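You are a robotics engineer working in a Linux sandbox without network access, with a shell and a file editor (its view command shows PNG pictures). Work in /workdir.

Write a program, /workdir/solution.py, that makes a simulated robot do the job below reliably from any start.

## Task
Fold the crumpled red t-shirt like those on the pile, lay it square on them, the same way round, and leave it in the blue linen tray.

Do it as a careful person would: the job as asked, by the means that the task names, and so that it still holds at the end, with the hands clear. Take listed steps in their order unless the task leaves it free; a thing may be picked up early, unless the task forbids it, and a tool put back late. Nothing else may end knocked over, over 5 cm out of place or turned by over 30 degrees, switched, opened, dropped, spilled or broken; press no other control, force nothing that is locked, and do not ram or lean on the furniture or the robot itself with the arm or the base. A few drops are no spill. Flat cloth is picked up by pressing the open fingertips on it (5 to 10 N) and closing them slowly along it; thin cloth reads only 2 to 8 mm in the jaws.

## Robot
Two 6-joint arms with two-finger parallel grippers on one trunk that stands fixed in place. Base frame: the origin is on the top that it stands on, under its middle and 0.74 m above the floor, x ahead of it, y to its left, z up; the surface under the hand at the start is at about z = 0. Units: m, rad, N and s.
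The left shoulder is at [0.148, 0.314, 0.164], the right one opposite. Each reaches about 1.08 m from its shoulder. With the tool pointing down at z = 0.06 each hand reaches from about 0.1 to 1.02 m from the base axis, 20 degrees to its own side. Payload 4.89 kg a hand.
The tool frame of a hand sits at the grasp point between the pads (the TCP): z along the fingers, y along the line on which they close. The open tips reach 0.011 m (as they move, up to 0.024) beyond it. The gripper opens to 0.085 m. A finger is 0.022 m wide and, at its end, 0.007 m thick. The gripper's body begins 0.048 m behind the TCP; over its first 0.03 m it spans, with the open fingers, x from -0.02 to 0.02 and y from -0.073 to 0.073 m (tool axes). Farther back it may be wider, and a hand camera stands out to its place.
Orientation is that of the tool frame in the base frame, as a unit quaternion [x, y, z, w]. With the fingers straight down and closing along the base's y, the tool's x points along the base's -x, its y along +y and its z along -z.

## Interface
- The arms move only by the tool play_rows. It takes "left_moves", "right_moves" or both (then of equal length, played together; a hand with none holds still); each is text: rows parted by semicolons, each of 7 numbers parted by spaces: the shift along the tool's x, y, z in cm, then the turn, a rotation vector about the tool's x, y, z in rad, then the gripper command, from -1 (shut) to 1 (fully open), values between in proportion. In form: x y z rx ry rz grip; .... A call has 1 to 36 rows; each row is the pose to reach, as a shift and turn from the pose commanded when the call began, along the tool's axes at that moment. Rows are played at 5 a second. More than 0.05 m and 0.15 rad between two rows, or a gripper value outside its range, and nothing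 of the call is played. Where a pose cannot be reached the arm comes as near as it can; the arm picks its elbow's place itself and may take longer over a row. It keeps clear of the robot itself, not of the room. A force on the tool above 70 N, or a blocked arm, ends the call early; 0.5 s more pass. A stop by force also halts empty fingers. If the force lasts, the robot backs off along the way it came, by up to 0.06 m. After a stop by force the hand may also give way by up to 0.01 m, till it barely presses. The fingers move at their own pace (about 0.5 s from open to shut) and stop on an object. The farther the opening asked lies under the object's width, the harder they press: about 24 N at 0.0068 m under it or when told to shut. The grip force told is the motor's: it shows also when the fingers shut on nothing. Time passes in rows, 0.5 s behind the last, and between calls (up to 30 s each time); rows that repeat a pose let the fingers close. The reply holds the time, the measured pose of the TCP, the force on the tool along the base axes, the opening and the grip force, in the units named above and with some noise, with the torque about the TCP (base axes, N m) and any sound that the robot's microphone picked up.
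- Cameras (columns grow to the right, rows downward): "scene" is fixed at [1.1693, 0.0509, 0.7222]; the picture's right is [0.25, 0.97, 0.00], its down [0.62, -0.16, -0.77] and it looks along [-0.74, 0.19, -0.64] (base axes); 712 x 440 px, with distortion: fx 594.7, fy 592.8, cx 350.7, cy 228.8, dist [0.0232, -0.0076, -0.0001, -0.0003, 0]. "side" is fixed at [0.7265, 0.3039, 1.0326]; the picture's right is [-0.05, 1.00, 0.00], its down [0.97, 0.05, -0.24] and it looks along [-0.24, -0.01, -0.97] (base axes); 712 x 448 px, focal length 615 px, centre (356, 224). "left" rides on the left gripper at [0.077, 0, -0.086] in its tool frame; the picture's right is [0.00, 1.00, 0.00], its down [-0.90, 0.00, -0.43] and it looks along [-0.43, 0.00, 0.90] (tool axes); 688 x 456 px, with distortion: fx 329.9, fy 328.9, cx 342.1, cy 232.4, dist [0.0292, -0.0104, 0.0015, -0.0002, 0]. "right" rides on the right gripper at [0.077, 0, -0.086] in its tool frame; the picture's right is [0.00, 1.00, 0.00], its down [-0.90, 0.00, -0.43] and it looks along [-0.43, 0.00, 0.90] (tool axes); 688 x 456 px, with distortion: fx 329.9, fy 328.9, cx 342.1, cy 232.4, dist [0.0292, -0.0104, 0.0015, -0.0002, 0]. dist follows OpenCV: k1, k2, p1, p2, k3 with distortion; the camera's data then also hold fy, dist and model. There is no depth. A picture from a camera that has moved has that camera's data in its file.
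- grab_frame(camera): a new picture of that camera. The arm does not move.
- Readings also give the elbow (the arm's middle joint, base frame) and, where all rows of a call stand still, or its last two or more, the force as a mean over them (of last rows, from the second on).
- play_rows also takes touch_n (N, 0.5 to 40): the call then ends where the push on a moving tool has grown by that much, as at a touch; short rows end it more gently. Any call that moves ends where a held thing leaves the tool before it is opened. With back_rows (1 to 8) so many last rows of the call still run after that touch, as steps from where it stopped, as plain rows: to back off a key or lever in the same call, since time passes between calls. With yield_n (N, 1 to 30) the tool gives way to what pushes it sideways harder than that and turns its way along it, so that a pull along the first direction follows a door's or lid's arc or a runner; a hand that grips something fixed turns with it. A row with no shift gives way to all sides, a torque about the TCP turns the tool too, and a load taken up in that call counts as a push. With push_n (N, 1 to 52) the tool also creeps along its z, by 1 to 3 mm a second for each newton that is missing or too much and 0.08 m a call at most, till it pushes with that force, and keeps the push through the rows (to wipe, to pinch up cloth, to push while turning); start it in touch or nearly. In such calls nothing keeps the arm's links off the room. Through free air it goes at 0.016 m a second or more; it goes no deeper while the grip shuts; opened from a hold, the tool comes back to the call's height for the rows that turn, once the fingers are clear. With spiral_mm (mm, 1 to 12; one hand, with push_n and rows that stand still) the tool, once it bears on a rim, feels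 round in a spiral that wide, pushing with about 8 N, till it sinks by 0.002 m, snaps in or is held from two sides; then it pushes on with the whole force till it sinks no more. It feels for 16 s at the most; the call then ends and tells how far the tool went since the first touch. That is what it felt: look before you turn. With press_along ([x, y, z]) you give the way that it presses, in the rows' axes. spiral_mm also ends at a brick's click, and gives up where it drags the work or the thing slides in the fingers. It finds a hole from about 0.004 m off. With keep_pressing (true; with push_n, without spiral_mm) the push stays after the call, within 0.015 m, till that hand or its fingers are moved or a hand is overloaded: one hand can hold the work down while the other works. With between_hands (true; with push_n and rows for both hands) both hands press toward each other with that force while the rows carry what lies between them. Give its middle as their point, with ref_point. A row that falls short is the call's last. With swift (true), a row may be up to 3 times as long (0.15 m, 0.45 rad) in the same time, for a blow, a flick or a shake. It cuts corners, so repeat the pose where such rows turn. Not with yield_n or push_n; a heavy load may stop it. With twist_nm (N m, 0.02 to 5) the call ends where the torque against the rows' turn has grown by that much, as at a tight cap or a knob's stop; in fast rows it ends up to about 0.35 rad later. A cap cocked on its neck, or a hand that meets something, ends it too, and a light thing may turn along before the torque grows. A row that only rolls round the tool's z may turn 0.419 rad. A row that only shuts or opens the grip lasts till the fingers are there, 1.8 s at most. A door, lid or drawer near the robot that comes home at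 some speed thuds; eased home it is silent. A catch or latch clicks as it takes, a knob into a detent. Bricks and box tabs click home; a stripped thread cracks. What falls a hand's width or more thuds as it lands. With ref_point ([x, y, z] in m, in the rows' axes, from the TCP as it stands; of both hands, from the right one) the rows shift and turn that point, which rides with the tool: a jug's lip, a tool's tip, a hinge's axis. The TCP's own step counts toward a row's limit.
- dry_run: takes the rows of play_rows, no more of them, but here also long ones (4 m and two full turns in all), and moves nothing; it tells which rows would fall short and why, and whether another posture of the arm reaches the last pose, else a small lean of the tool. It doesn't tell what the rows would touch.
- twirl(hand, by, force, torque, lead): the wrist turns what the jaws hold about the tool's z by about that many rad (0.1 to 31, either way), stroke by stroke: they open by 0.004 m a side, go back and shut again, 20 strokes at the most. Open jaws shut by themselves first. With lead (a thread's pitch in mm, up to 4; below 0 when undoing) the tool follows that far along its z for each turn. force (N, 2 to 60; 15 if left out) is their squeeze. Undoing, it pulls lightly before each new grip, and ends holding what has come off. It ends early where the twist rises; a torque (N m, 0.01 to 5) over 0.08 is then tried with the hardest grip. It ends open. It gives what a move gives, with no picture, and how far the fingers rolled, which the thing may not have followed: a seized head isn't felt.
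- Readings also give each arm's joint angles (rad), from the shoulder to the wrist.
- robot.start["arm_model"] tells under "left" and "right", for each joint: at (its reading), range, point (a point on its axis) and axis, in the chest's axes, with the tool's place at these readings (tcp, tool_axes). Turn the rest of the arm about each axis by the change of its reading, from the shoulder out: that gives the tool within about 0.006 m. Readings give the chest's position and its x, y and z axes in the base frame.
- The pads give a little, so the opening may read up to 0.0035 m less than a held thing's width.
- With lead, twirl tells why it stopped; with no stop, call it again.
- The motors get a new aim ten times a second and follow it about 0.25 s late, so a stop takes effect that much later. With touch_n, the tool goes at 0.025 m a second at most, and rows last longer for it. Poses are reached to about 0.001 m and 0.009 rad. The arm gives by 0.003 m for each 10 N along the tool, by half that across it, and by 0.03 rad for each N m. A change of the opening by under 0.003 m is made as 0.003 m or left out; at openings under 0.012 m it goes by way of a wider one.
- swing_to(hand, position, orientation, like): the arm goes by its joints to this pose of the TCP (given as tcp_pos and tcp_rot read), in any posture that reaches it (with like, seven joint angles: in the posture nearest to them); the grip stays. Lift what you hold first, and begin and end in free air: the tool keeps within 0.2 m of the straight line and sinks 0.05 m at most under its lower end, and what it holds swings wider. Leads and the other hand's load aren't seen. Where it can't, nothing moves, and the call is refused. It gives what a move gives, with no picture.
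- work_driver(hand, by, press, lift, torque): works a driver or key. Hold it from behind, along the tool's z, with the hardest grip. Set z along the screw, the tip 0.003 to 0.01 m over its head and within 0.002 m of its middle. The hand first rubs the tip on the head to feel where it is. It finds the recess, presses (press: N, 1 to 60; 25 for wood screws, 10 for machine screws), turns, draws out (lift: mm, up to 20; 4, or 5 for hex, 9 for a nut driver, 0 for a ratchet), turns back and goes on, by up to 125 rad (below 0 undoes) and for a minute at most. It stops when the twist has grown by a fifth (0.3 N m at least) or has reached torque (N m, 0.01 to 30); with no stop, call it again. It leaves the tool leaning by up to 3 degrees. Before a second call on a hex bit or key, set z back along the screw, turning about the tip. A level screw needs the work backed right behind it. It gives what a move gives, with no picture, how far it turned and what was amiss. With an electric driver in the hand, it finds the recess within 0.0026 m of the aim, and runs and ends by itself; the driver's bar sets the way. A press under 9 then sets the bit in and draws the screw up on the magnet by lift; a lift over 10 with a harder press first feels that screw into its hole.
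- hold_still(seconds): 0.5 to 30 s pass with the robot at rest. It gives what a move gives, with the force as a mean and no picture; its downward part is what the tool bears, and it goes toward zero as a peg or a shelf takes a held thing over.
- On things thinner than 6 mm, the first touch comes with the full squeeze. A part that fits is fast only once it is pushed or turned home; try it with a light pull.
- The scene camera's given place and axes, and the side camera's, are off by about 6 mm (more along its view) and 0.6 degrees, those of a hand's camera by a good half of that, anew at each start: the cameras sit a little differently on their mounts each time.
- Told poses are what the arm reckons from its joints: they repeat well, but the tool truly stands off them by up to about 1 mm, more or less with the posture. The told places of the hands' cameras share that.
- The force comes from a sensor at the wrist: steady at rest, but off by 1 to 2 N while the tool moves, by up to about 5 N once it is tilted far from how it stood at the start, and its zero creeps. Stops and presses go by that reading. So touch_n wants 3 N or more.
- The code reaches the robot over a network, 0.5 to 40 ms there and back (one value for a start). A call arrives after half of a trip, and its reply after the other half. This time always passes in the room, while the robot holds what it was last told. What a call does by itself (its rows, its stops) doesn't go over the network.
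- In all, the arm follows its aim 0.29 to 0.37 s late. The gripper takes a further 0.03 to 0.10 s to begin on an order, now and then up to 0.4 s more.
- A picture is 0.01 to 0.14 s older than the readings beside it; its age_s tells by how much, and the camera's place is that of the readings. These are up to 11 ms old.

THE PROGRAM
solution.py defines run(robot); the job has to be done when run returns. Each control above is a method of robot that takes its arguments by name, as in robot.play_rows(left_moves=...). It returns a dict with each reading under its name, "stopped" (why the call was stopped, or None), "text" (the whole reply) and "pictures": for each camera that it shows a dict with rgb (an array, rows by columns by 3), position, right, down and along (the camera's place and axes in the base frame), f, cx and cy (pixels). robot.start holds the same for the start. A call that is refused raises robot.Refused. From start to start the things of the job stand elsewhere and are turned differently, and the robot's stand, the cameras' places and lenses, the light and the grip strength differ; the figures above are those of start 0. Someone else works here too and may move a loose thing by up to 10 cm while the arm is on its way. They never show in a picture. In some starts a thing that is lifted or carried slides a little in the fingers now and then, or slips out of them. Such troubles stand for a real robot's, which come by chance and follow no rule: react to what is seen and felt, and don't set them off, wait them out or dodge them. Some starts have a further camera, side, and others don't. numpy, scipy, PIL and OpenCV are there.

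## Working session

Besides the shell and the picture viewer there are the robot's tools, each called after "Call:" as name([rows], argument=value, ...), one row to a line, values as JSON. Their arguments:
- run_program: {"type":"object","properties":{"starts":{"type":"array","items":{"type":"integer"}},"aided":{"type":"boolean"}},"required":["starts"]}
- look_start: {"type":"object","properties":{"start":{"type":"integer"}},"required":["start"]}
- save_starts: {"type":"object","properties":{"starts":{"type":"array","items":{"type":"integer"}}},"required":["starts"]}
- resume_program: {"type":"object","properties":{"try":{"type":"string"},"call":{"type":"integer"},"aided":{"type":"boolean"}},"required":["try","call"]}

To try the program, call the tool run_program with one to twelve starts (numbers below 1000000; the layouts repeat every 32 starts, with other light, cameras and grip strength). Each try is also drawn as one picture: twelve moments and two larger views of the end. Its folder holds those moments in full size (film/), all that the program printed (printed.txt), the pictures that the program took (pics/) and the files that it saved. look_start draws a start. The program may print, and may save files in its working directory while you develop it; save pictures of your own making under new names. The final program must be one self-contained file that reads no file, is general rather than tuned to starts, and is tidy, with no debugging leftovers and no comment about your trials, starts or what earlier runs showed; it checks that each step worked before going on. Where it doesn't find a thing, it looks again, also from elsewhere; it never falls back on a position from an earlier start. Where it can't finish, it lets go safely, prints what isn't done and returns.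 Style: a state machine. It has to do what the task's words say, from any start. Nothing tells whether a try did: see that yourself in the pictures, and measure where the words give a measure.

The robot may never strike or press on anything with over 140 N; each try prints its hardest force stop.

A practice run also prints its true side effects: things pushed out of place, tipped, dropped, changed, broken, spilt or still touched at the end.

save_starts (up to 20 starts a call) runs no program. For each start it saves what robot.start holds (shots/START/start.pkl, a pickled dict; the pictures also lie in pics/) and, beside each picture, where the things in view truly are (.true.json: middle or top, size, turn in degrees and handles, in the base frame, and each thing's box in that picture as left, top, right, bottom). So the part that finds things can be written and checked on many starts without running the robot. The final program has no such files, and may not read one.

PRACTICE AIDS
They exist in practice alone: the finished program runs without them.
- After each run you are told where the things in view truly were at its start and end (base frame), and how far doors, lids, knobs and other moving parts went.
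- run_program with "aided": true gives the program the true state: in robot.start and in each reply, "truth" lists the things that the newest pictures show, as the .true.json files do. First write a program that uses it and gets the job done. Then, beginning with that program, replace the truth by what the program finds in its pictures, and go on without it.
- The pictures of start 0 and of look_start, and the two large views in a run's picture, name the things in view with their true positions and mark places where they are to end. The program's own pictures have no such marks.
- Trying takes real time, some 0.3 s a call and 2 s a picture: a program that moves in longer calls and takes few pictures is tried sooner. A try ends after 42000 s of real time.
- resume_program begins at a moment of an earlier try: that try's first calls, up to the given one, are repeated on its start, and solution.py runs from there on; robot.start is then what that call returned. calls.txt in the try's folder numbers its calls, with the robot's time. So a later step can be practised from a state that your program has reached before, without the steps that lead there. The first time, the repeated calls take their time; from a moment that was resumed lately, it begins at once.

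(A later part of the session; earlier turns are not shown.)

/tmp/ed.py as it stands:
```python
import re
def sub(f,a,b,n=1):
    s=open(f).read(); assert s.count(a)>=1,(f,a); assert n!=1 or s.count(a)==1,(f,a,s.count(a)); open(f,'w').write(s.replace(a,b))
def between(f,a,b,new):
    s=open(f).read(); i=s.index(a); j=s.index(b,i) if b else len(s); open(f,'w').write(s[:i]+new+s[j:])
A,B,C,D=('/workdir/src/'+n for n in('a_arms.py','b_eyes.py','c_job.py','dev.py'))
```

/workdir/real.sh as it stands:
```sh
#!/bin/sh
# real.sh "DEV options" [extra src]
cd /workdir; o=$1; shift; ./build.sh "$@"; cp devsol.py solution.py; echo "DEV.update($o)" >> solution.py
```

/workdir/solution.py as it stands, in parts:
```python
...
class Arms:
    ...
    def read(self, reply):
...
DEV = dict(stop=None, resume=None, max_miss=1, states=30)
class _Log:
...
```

```bash
cd /workdir; cat src/b_eyes.py; cat src/dev.py
```

```text
# ---------------------------------------------------------------- seeing

CELL = 0.0025
CORNER = np.array([-0.4, -0.85])
GRID = CORNER + CELL * np.stack(np.meshgrid(np.arange(620), np.arange(760), indexing="ij"), -1).astype(np.float32)
FINGER = np.array([[x, y, z] for x in (-0.017, 0.017)
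                   for y, z in [(0.038, 0.016), (0.06, 0.016), (0.03, -0.05), (0.09, -0.025), (0.09, -0.05)]])


def project(picture, points):
    offset = points - np.float32(picture["position"])
    x, y, depth = (offset @ np.float32(picture[axis]) for axis in ("right", "down", "along"))
    x, y = x / np.maximum(depth, 1e-3), y / np.maximum(depth, 1e-3)
    k1, k2, p1, p2, k3 = np.float32(picture.get("dist", [0] * 5))
    r2 = np.minimum(x * x + y * y, 3)
    gain = 1 + r2 * (k1 + r2 * (k2 + r2 * k3))
    x, y = (x * gain + np.clip(2 * p1 * x * y + p2 * (r2 + 2 * x * x), -0.1, 0.1),
            y * gain + np.clip(2 * p2 * x * y + p1 * (r2 + 2 * y * y), -0.1, 0.1))
    return np.stack([picture["f"] * x + picture["cx"], picture.get("fy", picture["f"]) * y + picture["cy"]], -1), depth


def sample(image, points, blank=0):
    """Values of a map of the table at points."""
    cells = ((np.asarray(points) - CORNER) / CELL).astype(np.float32)
    rows = cells.reshape(-1, cells.shape[-2] if cells.ndim > 1 else 1, 2)
    values = cv2.remap(image.astype(np.float32, copy=False), rows[..., 1], rows[..., 0], cv2.INTER_LINEAR,
                       borderValue=blank)
    return values.reshape(cells.shape[:-1])


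def disc(radius):
    size = 2 * round(radius / CELL) + 1
    return cv2.getStructuringElement(cv2.MORPH_ELLIPSE, (size, size))


def morph(mask, operation, radius):
    return cv2.morphologyEx(mask.astype(np.uint8), operation, disc(radius)) > 0


def distance_to(mask):
    return cv2.distanceTransform((~mask).astype(np.uint8), cv2.DIST_L2, 5) * CELL


def signed_distance(outline):
    """A map of how far inside an outline each place is."""
    mask = np.zeros(GRID.shape[:2], np.uint8)
    cv2.fillPoly(mask, [((outline - CORNER) / CELL)[:, ::-1].round().astype(np.int32)], 1)
    return distance_to(mask == 0) - distance_to(mask > 0)


def largest(mask):
    """The largest patch of a mask, with its holes filled."""
    patch = np.zeros(mask.shape, np.uint8)
    rings, _ = cv2.findContours(mask.astype(np.uint8), cv2.RETR_EXTERNAL, cv2.CHAIN_APPROX_NONE)
    if rings:
        cv2.drawContours(patch, [max(rings, key=cv2.contourArea)], 0, 1, -1)
    return patch > 0


def area(mask):
    return mask.sum() * CELL ** 2


def box(half):
    return np.array([[1, 1], [-1, 1], [-1, -1], [1, -1]]) * half


def inner_points(outline, step):
    """A lattice of points that fills an outline."""
    low, high = outline.min(0), outline.max(0)
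    counts = np.ceil((high - low) / step)
    axes = [a + (np.arange(n) + 0.5) / n * (b - a) for a, b, n in zip(low, high, counts)]
    ring = outline.astype(np.float32)
    return np.array([p for p in itertools.product(*axes) if cv2.pointPolygonTest(ring, p, False) > 0])


def rim_points(outline, step):
    """Points all along an outline."""
    return np.vstack([np.linspace(a, b, math.ceil(length(b - a) / step), endpoint=False)
                      for a, b in zip(outline, np.roll(outline, -1, 0))])


def cover_points(outline):
    return np.vstack([inner_points(outline, 0.07), rim_points(outline, 0.05)])


def fit(points, evidence, guesses, blur=0.006):
    """The frame, at or near one of the guesses, in which the points gather the most evidence."""
    coarse, fine = (cv2.GaussianBlur(evidence.astype(np.float32), (0, 0), width / CELL) for width in (0.02, blur))

    def descend(image, start, reach):
        return minimize(lambda p: -sample(image, Frame(p[:2], p[2]).world(points)).mean(), start, method="Nelder-Mead",
                        options=dict(initial_simplex=start + reach * np.diag([1, 1, 3, 0])[:, :3],
                                     xatol=reach / 30, fatol=1, maxfev=150))

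    rough = sorted((descend(coarse, np.r_[g.origin, g.angle], 0.04) for g in guesses), key=lambda r: r.fun)
    best = min((descend(fine, r.x, 0.012) for r in rough[:3]), key=lambda r: r.fun)
    return Frame(best.x[:2], best.x[2])


class View:
    """A hand camera's picture in colours relative to the table's, and the part that the robot leaves clear."""

    def __init__(self, picture, hand, arms):
        self.picture = picture
        rgb = cv2.GaussianBlur(picture["rgb"].astype(np.float32), (0, 0), 0.7)
        clear = np.ones(rgb.shape[:2], np.uint8)
        for arm in HANDS:
            spheres = arm_shape(arm, arms.pose[arm][None])[0][0][:-10 if arm == hand else None]
            pixels, depth = project(picture, spheres)
            for (u, v), z, radius in zip(pixels, depth, RADII):
                if z > 0.07:
                    stretch = math.hypot(picture["f"], u - picture["cx"], v - picture["cy"])
                    if stretch < 2.2 * picture["f"]:
                        cv2.circle(clear, (int(u), int(v)), int(stretch * (radius + 0.012) / z), 0, -1)
        turn = attitude(arms.pose[hand][None])[0]
        for side in (1, -1):
            corners = arms.point(hand) + turn.apply(FINGER * [1, side, 1] - FINGERTIP * UP)
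            cv2.fillConvexPoly(clear, cv2.convexHull(project(picture, corners)[0].astype(np.int32)), 0)
        pixels = rgb[clear > 0][::7]
        low, high = np.percentile(pixels.min(1), [80, 95])
        white = pixels[(pixels.min(1) >= low) & (pixels.min(1) <= high)].mean(0)
        self.layers = np.dstack([rgb / white, clear]).astype(np.float32)

    def from_above(self, height):
        pixels, depth = project(self.picture, np.dstack([GRID, np.full(GRID.shape[:2], height, np.float32)]))
        layers = cv2.remap(self.layers, pixels.astype(np.float32), None, cv2.INTER_LINEAR)
        return layers[..., :3], (layers[..., 3] > 0.99) & (depth > 0.05)


class Plan:
    """What some views show of a level plane, as maps."""

    def __init__(self, views, height):
        shape = GRID.shape[:2]
        self.seen, self.blue, self.yellow, unlike = (np.zeros(shape, bool) for _ in range(4))
        self.light, self.tone = np.zeros((2, *shape), np.float32)
        for view in views:
            colour, clear = view.from_above(height)
            r, g, b = np.moveaxis(colour, -1, 0)
            self.seen |= clear
            self.blue |= clear & (b - r > 0.35 * b + 0.03) & (b > 1.2 * g)
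            yellow = clear & (r - b > 0.4 * r + 0.1) & (g > 0.68 * r)
            self.yellow |= yellow
            unlike |= clear & ~yellow & (r - (g + b) / 2 < 0.22 * r + 0.015)
            self.light = np.maximum(self.light, colour.min(-1) * clear)
            self.tone = np.maximum(self.tone, r * clear)
        self.red = morph(self.seen & ~unlike, cv2.MORPH_OPEN, 0.003)
        self.yellow = morph(self.yellow, cv2.MORPH_OPEN, 0.005)


def find_tray(views, last=None):
    """The tray's frame: blue along its rim, red inside and nothing of either around it."""
    plan = Plan(views, TRAY_RIM)
    rim = plan.blue & (distance_to(plan.red) < 0.04) & (distance_to(plan.light > 0.6) < 0.04)
    patch = largest(morph(rim, cv2.MORPH_DILATE, 0.04)) & rim
    if area(patch) < (0.003 if last is None else 0.0002):
        raise Unseen("the tray is not in sight")
    near = np.minimum(distance_to(patch), distance_to(plan.yellow & (distance_to(patch) < 0.25))) < 0.2
    if last is not None:
        near |= outside_box(last.local(GRID), TRAY_HALF) < 0.02
    pile = plan.red & near
    evidence = 2.0 * (plan.blue | plan.yellow) + 0.3 * pile - (plan.seen & ~plan.blue & ~pile)
    guesses = [Frame(GRID[mask].mean(0), angle) for mask in (patch, pile, plan.yellow & near) if mask.any()
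               for angle in np.arange(4) * PI / 4]
    if last is not None:
        guesses = [last] + [guess for guess in guesses if length(guess.origin - last.origin) < 0.13]
    tray = fit(inner_points(box(TRAY_HALF), 0.008), evidence, guesses, 0.004)
    return tray, sample(plan.seen, tray.world(inner_points(box(TRAY_HALF + 0.02), 0.02))).mean()


def tray_strays(views, room):
    """Whether the tray's rim shows beside the place where it was last seen."""
    beside = np.abs(room.off_tray(GRID) - 0.075) < 0.055
    return area(Plan(views, TRAY_RIM).blue & beside & (room.free(GRID) > 0.01)) > 0.0006


def find_pile(views, tray):
    """The frame of the pile's top shirt, whose x points away from the collar."""
    plan = Plan(views, PILE_TOP)
    top = largest(plan.red & (outside_box(tray.local(GRID), TRAY_HALF) < 0.02))
    points = inner_points(PILE_OUTLINE, 0.006)
    return fit(points, 2.0 * top - plan.seen, [tray, Frame(tray.origin, tray.angle + PI)], 0.004)


def packet_flaws(views, pile):
    """How the shirt on the pile differs from those under it, each as a share of what is allowed."""
    plan = Plan(views, PILE_TOP + 0.012)
    local = pile.local(GRID)
    outside = outside_box(local, PILE_HALF)
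    top = largest(morph(plan.red & (outside < 0.06), cv2.MORPH_OPEN, 0.005))
    mark = plan.yellow & top
    if not 0.6 < area(mark) / PRINT_AREA < 1.4:
        return {"its print is hidden": np.inf}
    along, across = np.abs(local[mark].mean(0) - PILE_PRINT)
    plain = morph(plan.red & ~plan.yellow & (plan.light < 0.4), cv2.MORPH_ERODE, 0.012)
    plain &= signed_distance(pile.world(PILE_OUTLINE)) > 0.035
    furrows = plain & (plan.tone < 0.8 * cv2.morphologyEx(plan.tone, cv2.MORPH_CLOSE, disc(0.01)))
    return {"it sticks out": outside[top].max() / 0.019, "it is rumpled": area(furrows) / 0.00038,
            "it is off the middle": across / 0.026, "it is too far along": along / 0.028}


def find_table(views, tray):
    """The table's frame and half size, from the straight lines where its pale top ends."""
    plan = Plan(views, 0.0)
    light = cv2.GaussianBlur(plan.light, (0, 0), 1.5)
    slope = np.dstack(np.gradient(light))
    plain = morph(plan.seen & ~plan.red & ~plan.blue, cv2.MORPH_ERODE, 0.012)
    edge = plain & (length(slope) > 0.022) & (light > 0.5) & (outside_box(tray.local(GRID), TRAY_HALF) > 0.005)
    points, outward, weight = GRID[edge], bearing(-slope[edge]), length(slope[edge])
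    pale = GRID[largest(morph(light > 0.65, cv2.MORPH_OPEN, 0.02))]
    best = (-1,)
    for angle in tray.angle + np.arange(-0.3, 0.3, 0.01):
        score, limits = 0, []
        for normal in angle + np.arange(4) * PI / 2:
            facing = np.abs(wrap(outward - normal)) < 0.35
            least = max(tray.origin @ unit(normal) + 0.14, *(base[:2] @ unit(normal) + 0.04 for base in BASES.values()))
            votes, bins = np.histogram(points[facing] @ unit(normal), np.arange(least, 1.2, 0.004),
                                       weights=weight[facing])
            votes = np.convolve(votes, [1, 2, 1], "same")
            score += votes.max()
            limits.append(bins[votes.argmax()] + 0.002 if votes.max() > 15 else None)
        best = max(best, (score, angle, limits))
    _, angle, limits = best
    far, left, near, right = (limit or np.percentile(pale @ unit(angle + k * PI / 2), 99.5)
                              for k, limit in enumerate(limits))
    return Frame([0, 0], angle).moved([(far - near) / 2, (left - right) / 2]), np.array([far + near, left + right]) / 2


def symmetric(half):
    return np.vstack([half, np.flip(half, 0) * [1, -1]])


# The flat shirt: x from the hem toward the collar, y to the left of that.
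HALF_OUTLINE = np.array([(0, 0.233), (0.406, 0.24), (0.387, 0.292), (0.503, 0.375), (0.603, 0.208), (0.65, 0.075),
                         (0.632, 0.03)])
OUTLINE = symmetric(HALF_OUTLINE)
COVER = cover_points(OUTLINE)
INSIDE = signed_distance(OUTLINE)
SHIRT_LENGTH, SHOULDER, SIDE_FOLD = OUTLINE[:, 0].max(), 0.63, 0.122
PILE_OUTLINE = symmetric(np.array([PILE_HALF, (-0.15, 0.143), (-0.186, 0.073), (-0.172, 0.03)]))
# The points to take the shirt by, by kind and side: the place and the way that it faces.
CORNERS = {(kind, side): (place * np.array([1, side]), side * way) for side in (1, -1) for kind, place, way in
           [("hem", HALF_OUTLINE[0], 0.75 * PI), ("sleeve", HALF_OUTLINE[3], 0.435 * PI),
            ("shoulder", (0.585, 0.238), 0.54)]}
BODY_RIM = np.array([(x, y) for x, y in rim_points(OUTLINE, 0.05) if x < 0.37 or abs(y) < 0.17])
PRINT, PILE_PRINT, PRINT_AREA = np.array([0.465, 0.0]), np.array([0.012, 0.0]), 0.0028
COLLAR = np.array([0.636, 0.0])
INSET = 0.02
HOLDS = [place - INSET * unit(bearing(place - COVER.mean(0))) for place in rim_points(OUTLINE, 0.035)]


def folded_outline(side, hem):
    """The outline with one side folded in, from the collar to a line across the body."""
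    rest = OUTLINE[5:] * [1, side]
    rest[-1, 0] = hem
    return np.vstack([[(hem, side * SIDE_FOLD), (SHOULDER, side * SIDE_FOLD)], rest])


def fallen(outline, side):
    """An outline whose sleeve on one side has fallen over."""
    return outline[side * outline[:, 1] < 0.25]


def grasp_place(corner):
    place, way = CORNERS[corner]
    return place - INSET * unit(way)


class Cloth:
    """The loose shirt as it lies on the table."""

    def __init__(self, views, room):
        plan = Plan(views, 0.006)
        self.bare = (room.on_table(GRID) > 0.005) & (room.off_tray(GRID) > 0.01)
        self.known = plan.seen & self.bare
        red = morph(plan.red & (room.on_table(GRID) > -0.02) & (room.off_tray(GRID) > 0.01), cv2.MORPH_CLOSE, 0.003)
        self.mask = largest(red)
        self.area = area(self.mask)
        if self.area < 0.004:
            raise Unseen("the shirt is not in sight")
        self.print = plan.yellow & self.mask
        self.face_up = area(self.print) > 0.001
        self.lettered = area(morph(self.mask, cv2.MORPH_ERODE, 0.04) & ~plan.red & (plan.light > 0.45)) > 0.00015
        self.centre = GRID[self.mask].mean(0)
        self.clear = self.known & ~self.mask
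        self.hidden = area(morph(self.mask, cv2.MORPH_DILATE, 0.01) & self.bare & ~plan.seen)
        rim = self.mask & ~morph(self.mask, cv2.MORPH_ERODE, CELL) & (distance_to(self.clear) < 0.006)
        self.rim = GRID[rim].astype(float)
        self.evidence = 1.0 * self.mask - self.clear

    def match(self, outlines, angles):
        """The frame in which one of some outlines covers the cloth best, and their intersection over union."""
        found = []
        for outline in outlines:
            points = inner_points(outline, 0.01)
            middle = points.mean(0)
            frame = fit(points - middle, self.evidence, [Frame(self.centre, angle) for angle in angles]).moved(-middle)
            size = cv2.contourArea(outline.astype(np.float32))
            both, bare = (sample(mask, frame.world(points)).mean() * size for mask in (self.mask, self.clear))
            found.append((frame, both / (area(self.mask & self.known) + bare)))
        return max(found, key=lambda pair: pair[1])

    def align(self, frame, points):
        """The frame near a given one that puts collar and sides on the cloth's rim, and how far off points are."""
< truncated lines 308-341 >
..., (held,), "Nelder-Mead", options=search), held)
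                for held in sorted(holds, key=lambda held: misfit(start, held))[:8]]
        if not fits:
            return 0, None, None, 0
        best, held = min(fits, key=lambda pair: pair[0].fun)
        return (-best.fun, *frames(held, best.x))

    def as_laid(self, ends, least):
        """Places for the fingers on the corners that lie open, if the shirt is like enough to a doubled one."""
        likeness, held, fold, pleats = self.doubled(ends)
        if likeness < least:
            return {}
        mirror = int(np.sign(held.local(PRINT)[1]))
        grasps = {}
        for (kind, side), (place, way) in CORNERS.items():
            x, y = held.local(place)
            point = fold.world([x, max(abs(y) - pleats, 0)])
            if abs(y) > pleats + 0.05 and sample(INSIDE, held.world([x, -y]), -1) < -0.02:
                grasps[kind, side * mirror] = self.grasp_near(point, fold.angle + np.sign(y) * (way - held.angle), 0.09)
            elif length(ends - point).min() < 0.1:
                end = ends[length(ends - point).argmin()]
                grasps[kind, side * mirror] = self.grasp_near(end, bearing(end - ends.mean(0)), 0.09)
        return grasps

    def grasp_near(self, place, way, radius=0.06):
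        """A place for the fingers just inside the cloth's point that sticks out that way near a place."""
        near = self.rim[length(self.rim - place) < radius]
        if not len(near):
            return None
        tip = near[((near - place) @ unit(way) - 0.25 * length(near - place)).argmax()]
        inward = GRID[self.mask & (length(GRID - tip) < 0.04)].mean(0) - tip
        return tip + INSET * inward / length(inward)

    def corners(self, frame):
        """Places for the fingers on those corners of the flat shirt that lie on the bare table."""
        beyond = distance_to(self.bare)
        return {name: self.grasp_near(frame.world(place), frame.angle + way, 0.12)
                for name, (place, way) in CORNERS.items() if sample(beyond, frame.world(place)) < 0.045}

    def tips(self):
        """Points of the outline with the way that they point, those that stick out the most first."""
        core = morph(self.mask, cv2.MORPH_OPEN, 0.0225)
        height = sample(distance_to(core if core.any() else self.mask) * (distance_to(self.print) > 0.06), self.rim)
        found = []
        for k in np.argsort(-height):
            if all(length(self.rim[k] - place) > 0.06 for place, _ in found):
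                inward = GRID[self.mask & (length(GRID - self.rim[k]) < 0.04)].mean(0) - self.rim[k]
                found.append((self.rim[k], bearing(-inward)))
            if len(found) == 6:
                break
        return found

    def edge(self, frame, start, way):
        """How far a strip of the cloth goes from a point of a frame along a direction of it."""
        along = np.arange(0, 0.5, CELL / 2)
        across = np.array([-way[1], way[0]]) * np.linspace(-0.015, 0.015, 5)[:, None, None]
        inside = sample(self.mask, frame.world(np.add(start, along[:, None] * way + across))) > 0.5
        return np.median(along[inside.argmin(1)])

    def collar(self, frame):
        """How far the collar's middle lies beside a frame's x; without bound if the rim does not show it."""
        along, across, half = np.arange(0.5, 0.72, CELL / 2), np.arange(-80, 81) * CELL, 44
        inside = sample(self.mask, frame.world(np.stack(np.meshgrid(along, across), -1))) > 0.5
        tops = np.lib.stride_tricks.sliding_window_view(along[inside.argmin(1)], 2 * half + 1)
        shape = np.interp(np.abs(np.arange(-half, half + 1)) * CELL, *HALF_OUTLINE[:3:-1, ::-1].T)
        misfit = np.abs(detrend(tops - shape)).mean(1)
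        return across[half + misfit.argmin()] if misfit.min() < 0.0065 else np.inf

    def straightened(self, frame, side):
        """The frame, turned about the collar, in which one side of the flat shirt is as far out as it should be."""
        excess = self.edge(frame, (0.3, 0), (0, side)) - HALF_OUTLINE[0, 1]
        return Frame(frame.world(COLLAR), frame.angle - side * math.atan2(excess, COLLAR[0] - 0.3)).moved(-COLLAR)

    def squared(self, frame, side, stations, turn=0.3):
        """The frame, turned from a given one by so much at most, that fits the side's crease and the collar's top."""
        edges = [self.edge(frame, (x, 0), (0, side)) for x in stations]
        slope = np.clip(np.polyfit(stations, edges, 1)[0], -turn, turn)
        width = np.median(edges - slope * np.array(stations))
        frame = Frame(frame.world([0, side * (width - SIDE_FOLD)]), frame.angle + side * math.atan(slope))
        top = 0.55 + max(self.edge(frame, (0.55, y), (1, 0)) for y in (0.08, 0.06, -0.06, -0.08))
        return frame.moved([top - SHIRT_LENGTH, 0])


# ================================================================ development wrapper
import time as _time, pickle as _pickle, os as _os, traceback as _tb
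DEV = dict(stop=None, resume=None, max_miss=1, states=30)
class _Log:
    f=None; n=0; t0=_time.time(); dir='.'; robot=None; calls=0; clock=0
def _say(*a):
    m=' '.join(str(x) for x in a)
    if _Log.f is None: _Log.f=open(_Log.dir+'/log.txt','a')
    _Log.f.write(f'{_time.time()-_Log.t0:5.0f}s t={_Log.clock:5.1f} #{_Log.calls} {m}\n'); _Log.f.flush()
def _r(v,n=3): return np.round(np.asarray(v,float),n).tolist()
def _fr(f): return f'({f.origin[0]:.3f},{f.origin[1]:.3f},{math.degrees(f.angle):.1f})'
class _Spy:
    def __init__(s,r): s.r=r; s.start=r.start; s.Refused=r.Refused
    def __getattr__(s,name):
        def call(**k):
            o=getattr(s.r,name)(**k); _Log.calls+=1; _Log.clock=o.get('clock',_Log.clock)
            if name!='grab_frame':
                m=name[:4]+' '+','.join(a for a in k if 'moves' not in a and a!='swift')
                for h in HANDS: m+=f" | {_r(o[h+'_tcp_pos'])} F{_r(o[h+'_force'],1)} g{o[h+'_finger_gap']}"
                if o['stopped']: m+=' STOP '+o['stopped'][:80]
                for l in o['text'].split('\n'):
                    if 'reach' in l or 'sound' in l or 'heard' in l: m+='\n      ! '+l[:220]
                _say(' ',m)
                if DEV.get('film') and name=='play_rows' and min(o['left_finger_gap'],o['right_finger_gap'])<0.02 and 'push_n' not in k:
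                    f=s.r.grab_frame(camera='scene'); _Log.calls+=1; cv2.imwrite(f"{_Log.dir}/c{_Log.calls:03d}_{_last.get('state','')}.jpg",(255*(f['pictures']['scene']['rgb'][:,:,::-1]/255.)**0.7).astype(np.uint8),[1,85])
            for t in o.get('truth',None) or []:
                if name=='grab_frame' and t['name']=='red staff t-shirt': _last['truth']=t
                if name=='grab_frame' and t['name']=='red staff t-shirt' and 'neck' in t and t['neck']!=getattr(s,'neck',0): s.neck=t['neck']; _say('    truth open',t['lies_open'],'neck',t['neck'],'own',t['own_corners'],'top',t['top_z']); _last.get('state')=='check' and _say('    TRUTH',[x for x in o['truth'] if 'shirt' in x['name']])
            return o
        return call
def _px(p): return ((np.asarray(p)[...,:2]-CORNER)/CELL)[...,::-1].round().astype(np.int32)
_last={}
def _show(tag,views=None,z=0.006,lines=(),dots=(),mask=None):
    views=views or _last['views']; im=np.zeros((*GRID.shape[:2],3),np.float32); n=np.zeros(GRID.shape[:2],np.float32)
    for v in views: c,k=v.from_above(z); im+=c*k[...,None]; n+=k
    im=(np.clip(im/np.maximum(n,1)[...,None]*0.9,0,1)**0.75*255).astype(np.uint8)
    if mask is not None: cv2.drawContours(im,cv2.findContours(mask.astype(np.uint8),0,1)[0],-1,(255,255,0),1)
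    for l in lines: cv2.polylines(im,[_px(l)],True,(0,255,255),1)
    for d in dots:
        if d is not None: cv2.circle(im,tuple(map(int,_px(d))),3,(0,255,0),-1)
    im=np.ascontiguousarray(im[::-1,::-1][70:520,100:660]); cv2.putText(im,tag,(4,16),0,0.55,(255,128,0),2); _Log.n+=1
    cv2.imwrite(f'{_Log.dir}/d{_Log.n:02d}_{tag.split()[0]}.jpg',im[:,:,::-1],[1,88])
def _wrap(owner,name,after):
    f=getattr(owner,name) if not isinstance(owner,dict) else owner[name]
    def g(*a,**k):
        o=f(*a,**k); after(o,*a,**k); return o
    g.__name__=name
    if isinstance(owner,dict): owner[name]=g
    else: setattr(owner,name,g)
def _cloth(o,s,views,room): _last.update(views=list(views),cloth=s,room=room,lines=[],dots=[],tag=''); _say(f'  cloth area {s.area:.3f} hidden {s.hidden:.4f} up {s.face_up} letters {s.lettered} at {_r(s.centre)}')
def _match(o,s,outline,angles): _last['lines'].append(o[0].world(outline[0])); _last['tag']+=f' {o[1]:.2f}'; _say(f'  match {_fr(o[0])} iou {o[1]:.3f}')
def _laid(o,s,ends,*a): _last['dots']+=list(o.values()); _say('  as_laid',{k:v is not None and _r(v) for k,v in o.items()})
def _flush(tag):
    if _last.get('cloth') is not None and _last.get('tag') is not None:
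        r=_last['room']; _show(tag+_last['tag'],lines=_last['lines']+[r.table.world(box(r.table_half)),r.tray.world(box(TRAY_HALF))],dots=_last['dots'],mask=_last['cloth'].mask); _last['tag']=None
def _pinch(s,hands,*a,**k):
    if _last.get('dots') is not None: _last['dots']+=[s.point(h) for h in hands]
    _flush(_last.get('state','')); return _pinch0(s,hands,*a,**k)
_pinch0=Arms.pinch; Arms.pinch=_pinch
_c0=Cloth.__init__
def _c1(s,*a): _flush(_last.get('state','')) if _last.get('lines') else None; _c0(s,*a); _cloth(None,s,*a)
Cloth.__init__=_c1
def _tagged(f):
    def g(*a,**k):
        if _last.get('tag') is None: _last['tag']=''
        return f(*a,**k)
    return g
def _dbl(o,s,ends):
    _say(f'  doubled iou {o[0]:.3f} pleats {o[3]:.3f}')
    if o[1] is not None: _last['tag']+=f' d{o[0]:.2f}'; q=o[1].local(np.vstack([np.linspace(a,b,8) for a,b in zip(OUTLINE,np.roll(OUTLINE,-1,0))])); q[:,1]=np.maximum(abs(q[:,1])-o[3],0); _last['lines']=[o[2].world(q)]
_wrap(Cloth,'doubled',_tagged(_dbl)); _wrap(Cloth,'match',_tagged(_match)); _wrap(Cloth,'as_laid',_laid)
_wrap(Cloth,'align',_tagged(lambda o,s,f,p:(_last['lines'].append(o[0].world(p)),_say(f'  align {_fr(o[0])} mm',np.nan_to_num(o[1]*1000,nan=-1).round().astype(int).tolist())))); _wrap(Cloth,'edge',lambda o,s,f,p,w:_say(f'  edge from {_r(p)} way {w}: {o:.3f}'))
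_wrap(Cloth,'squared',_tagged(lambda o,s,f,sd,st,*a:(_last['lines'].append(o.world(folded_outline(sd,0 if st[0]<0.2 else WAIST))),_say(f'  squared {_fr(o)} side {sd}'))))
_wrap(Cloth,'collar',lambda o,s,f:_say(f'  collar {o:.3f}')); _wrap(Cloth,'straightened',lambda o,s,f,sd:_say(f'  straight {_fr(o)} side {sd}')); _wrap(globals(),'packet_flaws',lambda o,v,p:_say('  flaws',{k:round(float(x),2) for k,x in o.items()})); _wrap(globals(),'tray_strays',lambda o,v,r:o and _say('  TRAY STRAYS'))
_wrap(globals(),'find_tray',lambda o,v,*a:_say('  tray',_fr(o[0]),f'seen {o[1]:.2f}'))
_wrap(globals(),'find_pile',lambda o,v,t:(_say('  pile',_fr(o)),_show('pile',v,PILE_TOP,[o.world(PILE_OUTLINE)])))
_wrap(globals(),'find_table',lambda o,v,t:(_say('  table',_fr(o[0]),_r(o[1])),_show('table',v,0,[o[0].world(box(o[1])),t.world(box(TRAY_HALF))])))
def _looked(o,*a,**k):
    _last.update(seen=o)
    if DEV.get('raw') and _last.get('state')=='take_far_end': cv2.imwrite(f"{_Log.dir}/r{_Log.calls:03d}_far.jpg",(o[0].picture['rgb'][:,:,::-1]*(0.6+0.4*o[0].layers[...,3:])).astype(np.uint8))
    if DEV.get('raw') and _last.get('state') in('survey','fold_hem','measure','check','finish','fetch_tray'):
        for i,v in enumerate(o):
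            n=f"{_Log.dir}/r{_Log.calls:03d}_{_last['state']}{i}"; cv2.imwrite(n+'.jpg',v.picture['rgb'][:,:,::-1],[1,95]); _pickle.dump(({k:x for k,x in v.picture.items() if k!='rgb'},cv2.imencode('.png',v.layers[...,3].astype(np.uint8))[1]),open(n+'.pkl','wb'))
_wrap(Job,'look',_looked)
_lb0=Job.left_behind
def _lb(s):
    _last['truth']=None; _V=View.__init__; got=[]
    def v(o,*a): _V(o,*a); got.append(o)
    View.__init__=v; r=_lb0(s); View.__init__=_V; spot=s.shirt.world(box([0.04,0.02])+[0.56,s.side*0.11])
    _show('peel',got,0.006,[spot,s.shirt.world(folded_outline(s.side,WAIST))]); n=f"{_Log.dir}/r{_Log.calls:03d}_peel0"; cv2.imwrite(n+'.jpg',got[0].picture['rgb'][:,:,::-1],[1,95])
    _pickle.dump(({k:x for k,x in got[0].picture.items() if k!='rgb'},cv2.imencode('.png',got[0].layers[...,3].astype(np.uint8))[1]),open(n+'.pkl','wb'))
    t=_last['truth']; _say('  left_behind',r,'scoop',BITE,TILT,SWEEP,'truth',t and t.get('neck'))
    if r and DEV.get('scoops'): globals().update(zip(('BITE','TILT','SWEEP'),DEV['scoops'][s.scoops%len(DEV['scoops'])]))
    return r
Job.left_behind=_lb
def print(*a):
    import sys; e=sys.exc_info()[1]; _say('TROUBLE',*a)
    if e is not None and not isinstance(e,Trouble): _say(_tb.format_exc())
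def run(robot):
    robot=_Spy(robot); job=Job(robot); state=job.survey
    if DEV['resume']:
        c=np.array(robot.start['left_tcp_pos']+robot.start['right_tcp_pos']); import glob
        S=[_pickle.load(open(f,'rb')) for p in DEV['resume'] for f in glob.glob(p)]; S=min(S,key=lambda d:np.abs(d['at']-c).max())
        F=lambda v:Frame(*v[1:]) if isinstance(v,tuple) and len(v)==3 and isinstance(v[0],str) and v[0]=='F' else v
        job.__dict__.update({k:F(v) for k,v in S['job'].items()}); job.room.__dict__.update({k:F(v) for k,v in S['room'].items()})
        job.packet=job.packet and Packet(*(*job.packet,0.0)[:4]); job.arms.pose=S['pose']; job.arms.holding=S['holding']; job.arms.read(robot.start); job.restart=job.make_room; state=getattr(job,S['state']); _Log.calls=S['calls']
        if S['cloth']: job.cloth=Cloth.__new__(Cloth); job.cloth.__dict__.update(S['cloth']); job.cloth.evidence=1.0*job.cloth.mask-job.cloth.clear
    DEV.get('setup',lambda j:None)(job); seen=set()
    for _ in range(DEV['states']):
        name=state.__name__; _say('STATE',name); _last['state']=name
        P=lambda d:{k:('F',v.origin,v.angle) if isinstance(v,Frame) else tuple(v) if isinstance(v,Packet) else v for k,v in d.items() if k not in('robot','room','arms','cloth','finals','option','restart','tried')}
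        o=job.arms.reply
        _pickle.dump(dict(at=np.array(list(o['left_tcp_pos'])+list(o['right_tcp_pos'])),job=P(job.__dict__),room=P(job.room.__dict__),pose=job.arms.pose,holding=job.arms.holding,state=name,calls=_Log.calls,
                          cloth=job.cloth and {k:v for k,v in job.cloth.__dict__.items() if k!='evidence'}),open(f'{_Log.dir}/s{_Log.calls:03d}_{name}.pkl','wb'))
        if name==DEV['stop'] or _Log.clock>DEV.get('tmax',1e9) and name in('pull_out','trail','spread','recover'): break
        if name==DEV.get('stop2') and name in seen: break
        seen.add(name); m=job.misses; state=job.step(state)
        if name=='check':
            _show('check',_last['seen'],0.06,[job.pile.world(PILE_OUTLINE)])
            if DEV.get('redo') and state==job.finish and DEV['redo'](job,robot): job.undone['folded']='x'; job.restart=job.make_room; state=job.take_back; DEV.update(redo=None,stop='pull_out')
        if state is None or job.misses>DEV['max_miss']: break
    _flush('end'); _say('END'); _Log.f.close(); _Log.f=None
```

```bash
cd /workdir; grep -n "match\|collar\|state\|miss" sim/out/20/log.txt | head -50; for s in 9 23 28; do echo == $s; grep "match\|miss\|==\|corner" sim/out/$s/log.txt | head -12; done
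```

```text
13:    5s t=  5.1 #8   match (0.557,0.277,260.4) iou 0.998
28:   10s t= 23.8 #17   match (0.522,0.232,-119.8) iou 0.945
44:   13s t= 36.6 #27   match (0.523,0.229,-119.1) iou 0.949
68:   20s t= 56.3 #36   match (0.296,0.188,-70.6) iou 0.891
== 9
   16s t= 19.4 #20   match (0.678,0.340,225.9) iou 0.965
   34s t= 74.8 #48   match (0.428,0.235,-116.9) iou 0.883
== 23
   13s t= 21.6 #20   match (0.677,0.340,225.2) iou 0.979
   30s t= 77.5 #48   match (0.401,0.238,-115.4) iou 0.862
== 28
   14s t= 21.4 #20   match (0.690,0.337,224.2) iou 0.972
   33s t= 77.4 #48   match (0.418,0.202,-115.4) iou 0.800
```

```bash
cd /workdir; cut -c1-200 sim/out/20/log.txt | sed -n 1,70p; ls sim/out/20; for s in 9 23 28; do echo == $s; cut -c1-160 sim/out/$s/log.txt | grep -v "play\|hold" | sed -n 1,22p; done
```

```text
    0s t=  0.0 #0 STATE survey
    0s t=  1.7 #1   play  | [0.45, 0.346, 0.619] F[-0.3, 0.7, 1.0] g0.085 | [0.45, -0.246, 0.619] F[0.0, -0.5, -0.3] g0.085
    1s t=  1.7 #3   tray (0.623,0.486,183.0) seen 0.84
    1s t=  3.4 #4   play  | [0.623, 0.466, 0.528] F[0.0, 0.2, -0.7] g0.085 | [0.406, -0.42, 0.445] F[-0.2, 0.1, -0.1] g0.085
    1s t=  3.4 #5   tray (0.622,0.484,2.8) seen 1.00
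    1s t=  3.4 #5   pile (0.621,0.486,363.0)
    2s t=  3.4 #5   table (0.393,0.079,360.5) [0.463, 0.59]
    4s t=  3.4 #5   cloth area 0.325 hidden 0.0000 up True letters True at [0.503, -0.049]
    4s t=  3.4 #5 STATE make_room
    4s t=  3.4 #5 STATE assess
    4s t=  5.1 #6   play  | [0.503, 0.177, 0.579] F[0.3, 0.4, -0.8] g0.085 | [0.503, -0.276, 0.579] F[0.3, 0.4, -0.1] g0.085
    4s t=  5.1 #8   cloth area 0.324 hidden 0.0000 up True letters True at [0.503, -0.049]
    5s t=  5.1 #8   match (0.557,0.277,260.4) iou 0.998
    5s t=  5.1 #8   align (0.555,0.279,260.5) mm [7, 2, 3, 2, 3, 4, 3, 3, 4, 4, 3, 2, 3, 3, 3, 3, 3, 4, 8, 9, 8, 2, 2, 2, 3, 3, 5, 3, 3, 4, 4, 5, 4, 6, 5, 5]
    5s t=  5.1 #8 STATE spread
    8s t=  8.4 #9   play  | [0.766, 0.221, 0.025] F[0.1, -0.6, -0.1] g0.0425 | [0.688, -0.321, 0.025] F[-0.7, -0.2, 0.4] g0.0425
    8s t=  8.4 #9     PIN left [[23, -233], [0, -233], [0, -210], [20, -207]]
    8s t=  8.4 #9     PIN right [[578, -250], [559, -242], [558, -216], [576, -210]]
    8s t= 10.5 #10   play  | [0.766, 0.221, 0.039] F[-0.1, 0.0, 0.5] g0.003 | [0.688, -0.321, 0.039] F[-0.2, -0.1, -0.3] g0.003
    9s t= 14.4 #11   play  | [0.858, -0.014, 0.665] F[-0.7, -0.1, -0.5] g0.003 | [0.603, -0.468, 0.677] F[-0.2, 0.1, -0.8] g0.003
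    9s t= 14.4 #11 STATE draw_flat
    9s t= 16.5 #12   play touch_n | [0.878, 0.02, 0.665] F[-2.4, -3.7, -0.3] g0.003 | [0.582, -0.502, 0.677] F[2.6, 3.0, -1.2] g0.003
   10s t= 20.0 #13   play  | [0.348, 0.32, 0.033] F[-0.5, -0.4, 0.9] g0.003 | [0.056, -0.155, 0.033] F[0.6, 0.3, -0.4] g0.003
   10s t= 21.3 #14   play  | [0.348, 0.32, 0.143] F[0.1, 0.3, -0.6] g0.0425 | [0.056, -0.155, 0.143] F[0.3, 0.4, -0.3] g0.0425
   10s t= 21.3 #14 STATE assess
   10s t= 23.8 #15   play  | [0.4, 0.156, 0.579] F[0.6, -0.2, -0.1] g0.085 | [0.4, -0.296, 0.579] F[0.0, -0.4, 0.1] g0.085
   10s t= 23.8 #17   cloth area 0.295 hidden 0.0005 up False letters False at [0.376, -0.057]
   10s t= 23.8 #17   match (0.522,0.232,-119.8) iou 0.945
   11s t= 23.8 #17   align (0.528,0.238,-119.9) mm [26, 3, 3, 4, 6, 10, 13, 16, 8, 2, 2, 3, 3, 3, 3, 3, 4, 3, 5, 3, 4, 5, 6, 8, 9, 9, 19, 14, 14, 15, 18, 22, 23, 23, 24, 24]
   11s t= 23.8 #17 STATE fold_side
   11s t= 23.8 #17   edge from [0.3, 0.0] way (0, 1): 0.224
   11s t= 23.8 #17   straight (0.512,0.247,-118.3) side 1
   11s t= 27.1 #18   play  | [0.694, 0.096, 0.024] F[0.0, 0.6, 0.4] g0.0425 | [0.578, -0.365, 0.026] F[0.0, 0.1, 0.4] g0.0425
   11s t= 27.1 #18     PIN left [[23, 233], [20, 184], [20, 206], [38, 198]]
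   11s t= 27.1 #18     PIN right [[484, 361], [503, 375], [497, 345]]
   11s t= 29.2 #19   play  | [0.673, 0.102, 0.038] F[-0.1, -0.3, -0.5] g0.003 | [0.558, -0.36, 0.04] F[0.5, -0.3, 0.3] g0.003
   12s t= 31.7 #20   play  | [0.534, 0.182, 0.034] F[-0.3, 0.4, 0.6] g0.003 | [0.213, -0.166, 0.033] F[-1.0, -0.5, 0.6] g0.003
   12s t= 33.4 #21   play  | [0.494, 0.204, 0.144] F[0.4, 0.6, -0.3] g0.0425 | [0.173, -0.145, 0.143] F[0.6, -0.1, -0.2] g0.0425
   12s t= 33.4 #21 STATE fold_hem
   12s t= 35.7 #22   play  | [0.3, 0.113, 0.579] F[-0.4, 0.0, 0.6] g0.085 | [0.3, -0.34, 0.579] F[0.1, -0.3, -0.1] g0.085
   13s t= 35.7 #24   cloth area 0.213 hidden 0.0011 up False letters False at [0.323, -0.016]
   13s t= 36.6 #25   play  | [0.336, 0.318, 0.579] F[-0.3, 0.2, 0.7] g0.085 | [0.336, -0.134, 0.579] F[-0.1, -0.6, -0.1] g0.085
   13s t= 36.6 #27   cloth area 0.214 hidden 0.0000 up False letters True at [0.321, -0.021]
   13s t= 36.6 #27   match (0.523,0.229,-119.1) iou 0.949
   13s t= 36.6 #27   edge from [0.06, 0.0] way (0, 1): 0.109
   13s t= 36.6 #27   edge from [0.18, 0.0] way (0, 1): 0.113
   13s t= 36.6 #27   edge from [0.3, 0.0] way (0, 1): 0.122
   13s t= 36.6 #27   edge from [0.42, 0.0] way (0, 1): 0.121
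   13s t= 36.6 #27   edge from [0.54, 0.0] way (0, 1): 0.122
   13s t= 36.6 #27   edge from [0.55, 0.08] way (1, 0): 0.085
   13s t= 36.6 #27   edge from [0.55, 0.06] way (1, 0): 0.089
   13s t= 36.6 #27   edge from [0.55, -0.06] way (1, 0): 0.072
   13s t= 36.6 #27   edge from [0.55, -0.08] way (1, 0): 0.081
   13s t= 36.6 #27   squared (0.515,0.246,-117.4) side 1
   14s t= 36.6 #27 STATE spread
   16s t= 39.7 #28   play  | [0.336, 0.317, 0.027] F[0.1, -0.0, -0.6] g0.0425 | [0.064, -0.154, 0.028] F[0.0, -0.0, -0.2] g0.0425
   16s t= 39.7 #28     PIN left [[23, -233], [0, -233], [20, -207], [42, -217]]
   16s t= 39.7 #28     PIN right [[578, -250], [566, -271], [559, -242], [558, -216], [559, -173], [576, -210], [575, -184]]
   17s t= 41.8 #29   play  | [0.336, 0.317, 0.041] F[0.8, -0.2, 0.2] g0.003 | [0.064, -0.154, 0.041] F[0.8, -0.5, -0.2] g0.003
   18s t= 46.3 #30   play  | [0.702, 0.319, 0.675] F[-0.3, -0.3, -0.5] g0.003 | [0.884, -0.171, 0.665] F[-0.3, 0.3, -1.3] g0.003
   18s t= 46.3 #30 STATE draw_flat
   18s t= 48.4 #31   play touch_n | [0.687, 0.356, 0.675] F[1.5, -4.8, -0.9] g0.003 | [0.898, -0.208, 0.665] F[-2.5, 4.6, -1.3] g0.003 STOP touch
   19s t= 51.9 #32   play  | [0.119, 0.102, 0.033] F[0.6, -0.8, 0.0] g0.003 | [0.326, -0.418, 0.033] F[-0.2, 1.8, 0.3] g0.003
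   19s t= 53.2 #33   play  | [0.119, 0.102, 0.143] F[-0.0, -0.1, -0.5] g0.0425 | [0.326, -0.418, 0.143] F[-0.3, 0.3, 0.3] g0.0425
   19s t= 53.2 #33 STATE assess
   19s t= 56.3 #34   play  | [0.46, 0.136, 0.579] F[-0.2, 1.3, 0.2] g0.085 | [0.46, -0.316, 0.579] F[0.0, -0.3, 0.2] g0.085
   20s t= 56.3 #36   cloth area 0.279 hidden 0.0000 up False letters False at [0.409, -0.11]
   20s t= 56.3 #36   match (0.296,0.188,-70.6) iou 0.891
   20s t= 56.3 #36   align (0.291,0.193,-69.9) mm [59, 27, 7, 3, 3, 6, 10, 14, 16, 3, 3, 3, 3, 2, 3, 2, 4, 2, 15, 15, 14, 14, 16, 17, 10, 11, 16, 11, 11, 12, 12, 16, 18, 21, 26, 41]
   20s t= 56.3 #36 END
d01_pile.jpg
d02_table.jpg
d03_spread.jpg
d04_fold_side.jpg
d05_spread.jpg
d06_end.jpg
film.jpg
log.txt
s000_survey.pkl
s005_assess.pkl
s005_make_room.pkl
s008_spread.pkl
s011_draw_flat.pkl
s014_assess.pkl
s017_fold_side.pkl
s021_fold_hem.pkl
s027_spread.pkl
s030_draw_flat.pkl
s033_assess.pkl
== 9
    0s t=  0.0 #0 STATE survey
    2s t=  1.7 #3   tray (0.567,0.342,137.1) seen 1.00
    3s t=  3.4 #5   tray (0.566,0.343,137.2) seen 0.99
    3s t=  3.4 #5   pile (0.568,0.344,317.3)
    4s t=  3.4 #5   table (0.185,0.215,315.5) [0.466, 0.54]
    5s t=  3.4 #5   cloth area 0.046 hidden 0.0000 up False letters False at [0.264, 0.053]
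    5s t=  3.4 #5 STATE make_room
    6s t=  4.1 #7   tray (0.566,0.343,137.1) seen 0.99
    7s t=  4.8 #9   tray (0.566,0.343,-42.8) seen 0.99
   14s t= 15.8 #14   tray (0.315,0.590,137.2) seen 0.99
   14s t= 15.8 #14 STATE assess
   15s t= 18.5 #17   cloth area 0.280 hidden 0.0017 up True letters True at [0.425, 0.131]
   16s t= 19.4 #20   cloth area 0.278 hidden 0.0000 up True letters True at [0.425, 0.131]
   16s t= 19.4 #20   match (0.678,0.340,225.9) iou 0.965
   16s t= 19.4 #20   align (0.619,0.388,235.0) mm [41, 4, 14, 9, 4, 4, -1, -1, -1, 3, 11, 5, 17, 3, 4, 21, 9, 22, 2, 26, 27, 34, -1, -1, -1, -1, -1, -1, 18, 15,
   16s t= 19.4 #20 STATE spread
   17s t= 19.4 #20 STATE pull_out
   18s t= 22.1 #21     PIN left [[20, -183], [21, -162], [41, -170]]
   18s t= 25.9 #23 STATE trail
   21s t= 32.2 #24 STATE take_far_end
   21s t= 33.9 #26   cloth area 0.057 hidden 0.0023 up False letters True at [0.454, 0.141]
   22s t= 36.8 #27     PIN right [[484, 361], [503, 375], [540, 312], [553, 292], [497, 345], [520, 288], [518, 312], [536, 275]]
== 23
    0s t=  0.0 #0 STATE survey
    2s t=  1.7 #3   tray (0.529,0.296,135.7) seen 1.00
    3s t=  3.4 #5   tray (0.528,0.298,-44.0) seen 0.99
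    4s t=  3.4 #5   pile (0.530,0.299,316.1)
    4s t=  3.4 #5   table (0.190,0.169,314.8) [0.425, 0.516]
    5s t=  3.4 #5   cloth area 0.050 hidden 0.0000 up False letters False at [0.237, -0.045]
    5s t=  3.4 #5 STATE make_room
    6s t=  4.1 #7   tray (0.528,0.297,-44.2) seen 0.99
    7s t=  4.8 #9   tray (0.528,0.298,-44.2) seen 0.99
   11s t= 17.8 #14   tray (0.298,0.569,315.8) seen 0.99
   11s t= 17.8 #14 STATE assess
   12s t= 20.5 #17   cloth area 0.266 hidden 0.0029 up True letters True at [0.416, 0.122]
   13s t= 21.6 #20   cloth area 0.276 hidden 0.0000 up True letters True at [0.422, 0.133]
   13s t= 21.6 #20   match (0.677,0.340,225.2) iou 0.979
   13s t= 21.6 #20   align (0.623,0.391,234.1) mm [38, 8, 17, 11, 4, 3, -1, -1, -1, 3, 11, 3, 15, 3, 4, 21, 8, 15, 4, 25, 32, -1, -1, -1, -1, -1, -1, -1, 13, 7,
   13s t= 21.6 #20 STATE spread
   14s t= 21.6 #20 STATE pull_out
   15s t= 24.3 #21     PIN left [[0, -163], [20, -183], [21, -162], [41, -170]]
   15s t= 28.1 #23 STATE trail
   18s t= 34.6 #24 STATE take_far_end
   18s t= 36.3 #26   cloth area 0.059 hidden 0.0026 up False letters True at [0.414, 0.127]
   19s t= 39.2 #27     PIN right [[484, 361], [566, 271], [578, 250], [497, 345]]
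== 28
    0s t=  0.0 #0 STATE survey
    2s t=  1.7 #3   tray (0.571,0.334,138.7) seen 1.00
    3s t=  3.4 #5   tray (0.568,0.335,-41.2) seen 0.99
    4s t=  3.4 #5   pile (0.570,0.337,318.8)
    4s t=  3.4 #5   table (0.188,0.217,314.7) [0.464, 0.544]
    5s t=  3.4 #5   cloth area 0.043 hidden 0.0000 up False letters False at [0.262, -0.008]
    5s t=  3.4 #5 STATE make_room
    6s t=  4.1 #7   tray (0.569,0.335,138.8) seen 0.99
    7s t=  4.8 #9   tray (0.568,0.335,138.7) seen 0.99
   13s t= 17.8 #14   tray (0.322,0.583,138.8) seen 0.99
   13s t= 17.8 #14 STATE assess
   14s t= 20.5 #17   cloth area 0.272 hidden 0.0024 up True letters True at [0.43, 0.126]
   14s t= 21.4 #20   cloth area 0.278 hidden 0.0000 up True letters True at [0.432, 0.135]
   14s t= 21.4 #20   match (0.690,0.337,224.2) iou 0.972
   15s t= 21.4 #20   align (0.636,0.392,232.7) mm [40, 6, 18, 12, 3, 2, -1, -1, -1, 9, 20, 14, 21, 3, 4, 15, 11, 16, 15, 31, 36, 41, -1, -1, -1, -1, -1, -1, 17,
   15s t= 21.4 #20 STATE spread
   15s t= 21.4 #20 STATE pull_out
   16s t= 24.1 #21     PIN left [[0, -163], [20, -183], [21, -162]]
   16s t= 27.9 #23 STATE trail
   19s t= 34.2 #24 STATE take_far_end
   20s t= 35.9 #26   cloth area 0.090 hidden 0.0029 up False letters True at [0.544, 0.11]
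   20s t= 38.6 #27     PIN right [[484, 361], [516, 354], [540, 312], [553, 292], [497, 345]]
```

```bash
cd /workdir; python3 - <<'E'
exec(open('/tmp/ed.py').read())
sub(D,"        if name==DEV.get('stop2') and name in seen: break\n","        if name==DEV.get('stop2') and name in seen: break\n        if DEV.get('once') and (job.drapes and name=='pull_out' or _Log.clock>DEV['once'] and name in('pull_out','trail','spread')): break\n")
E
./real.sh "max_miss=8,states=80,film=1,raw=1,once=240"; tail -2 solution.py; python3 -c "import ast;ast.parse(open('solution.py').read())"
```

```text
    _flush('end'); _say('END'); _Log.f.close(); _Log.f=None
DEV.update(max_miss=8,states=80,film=1,raw=1,once=240)
```

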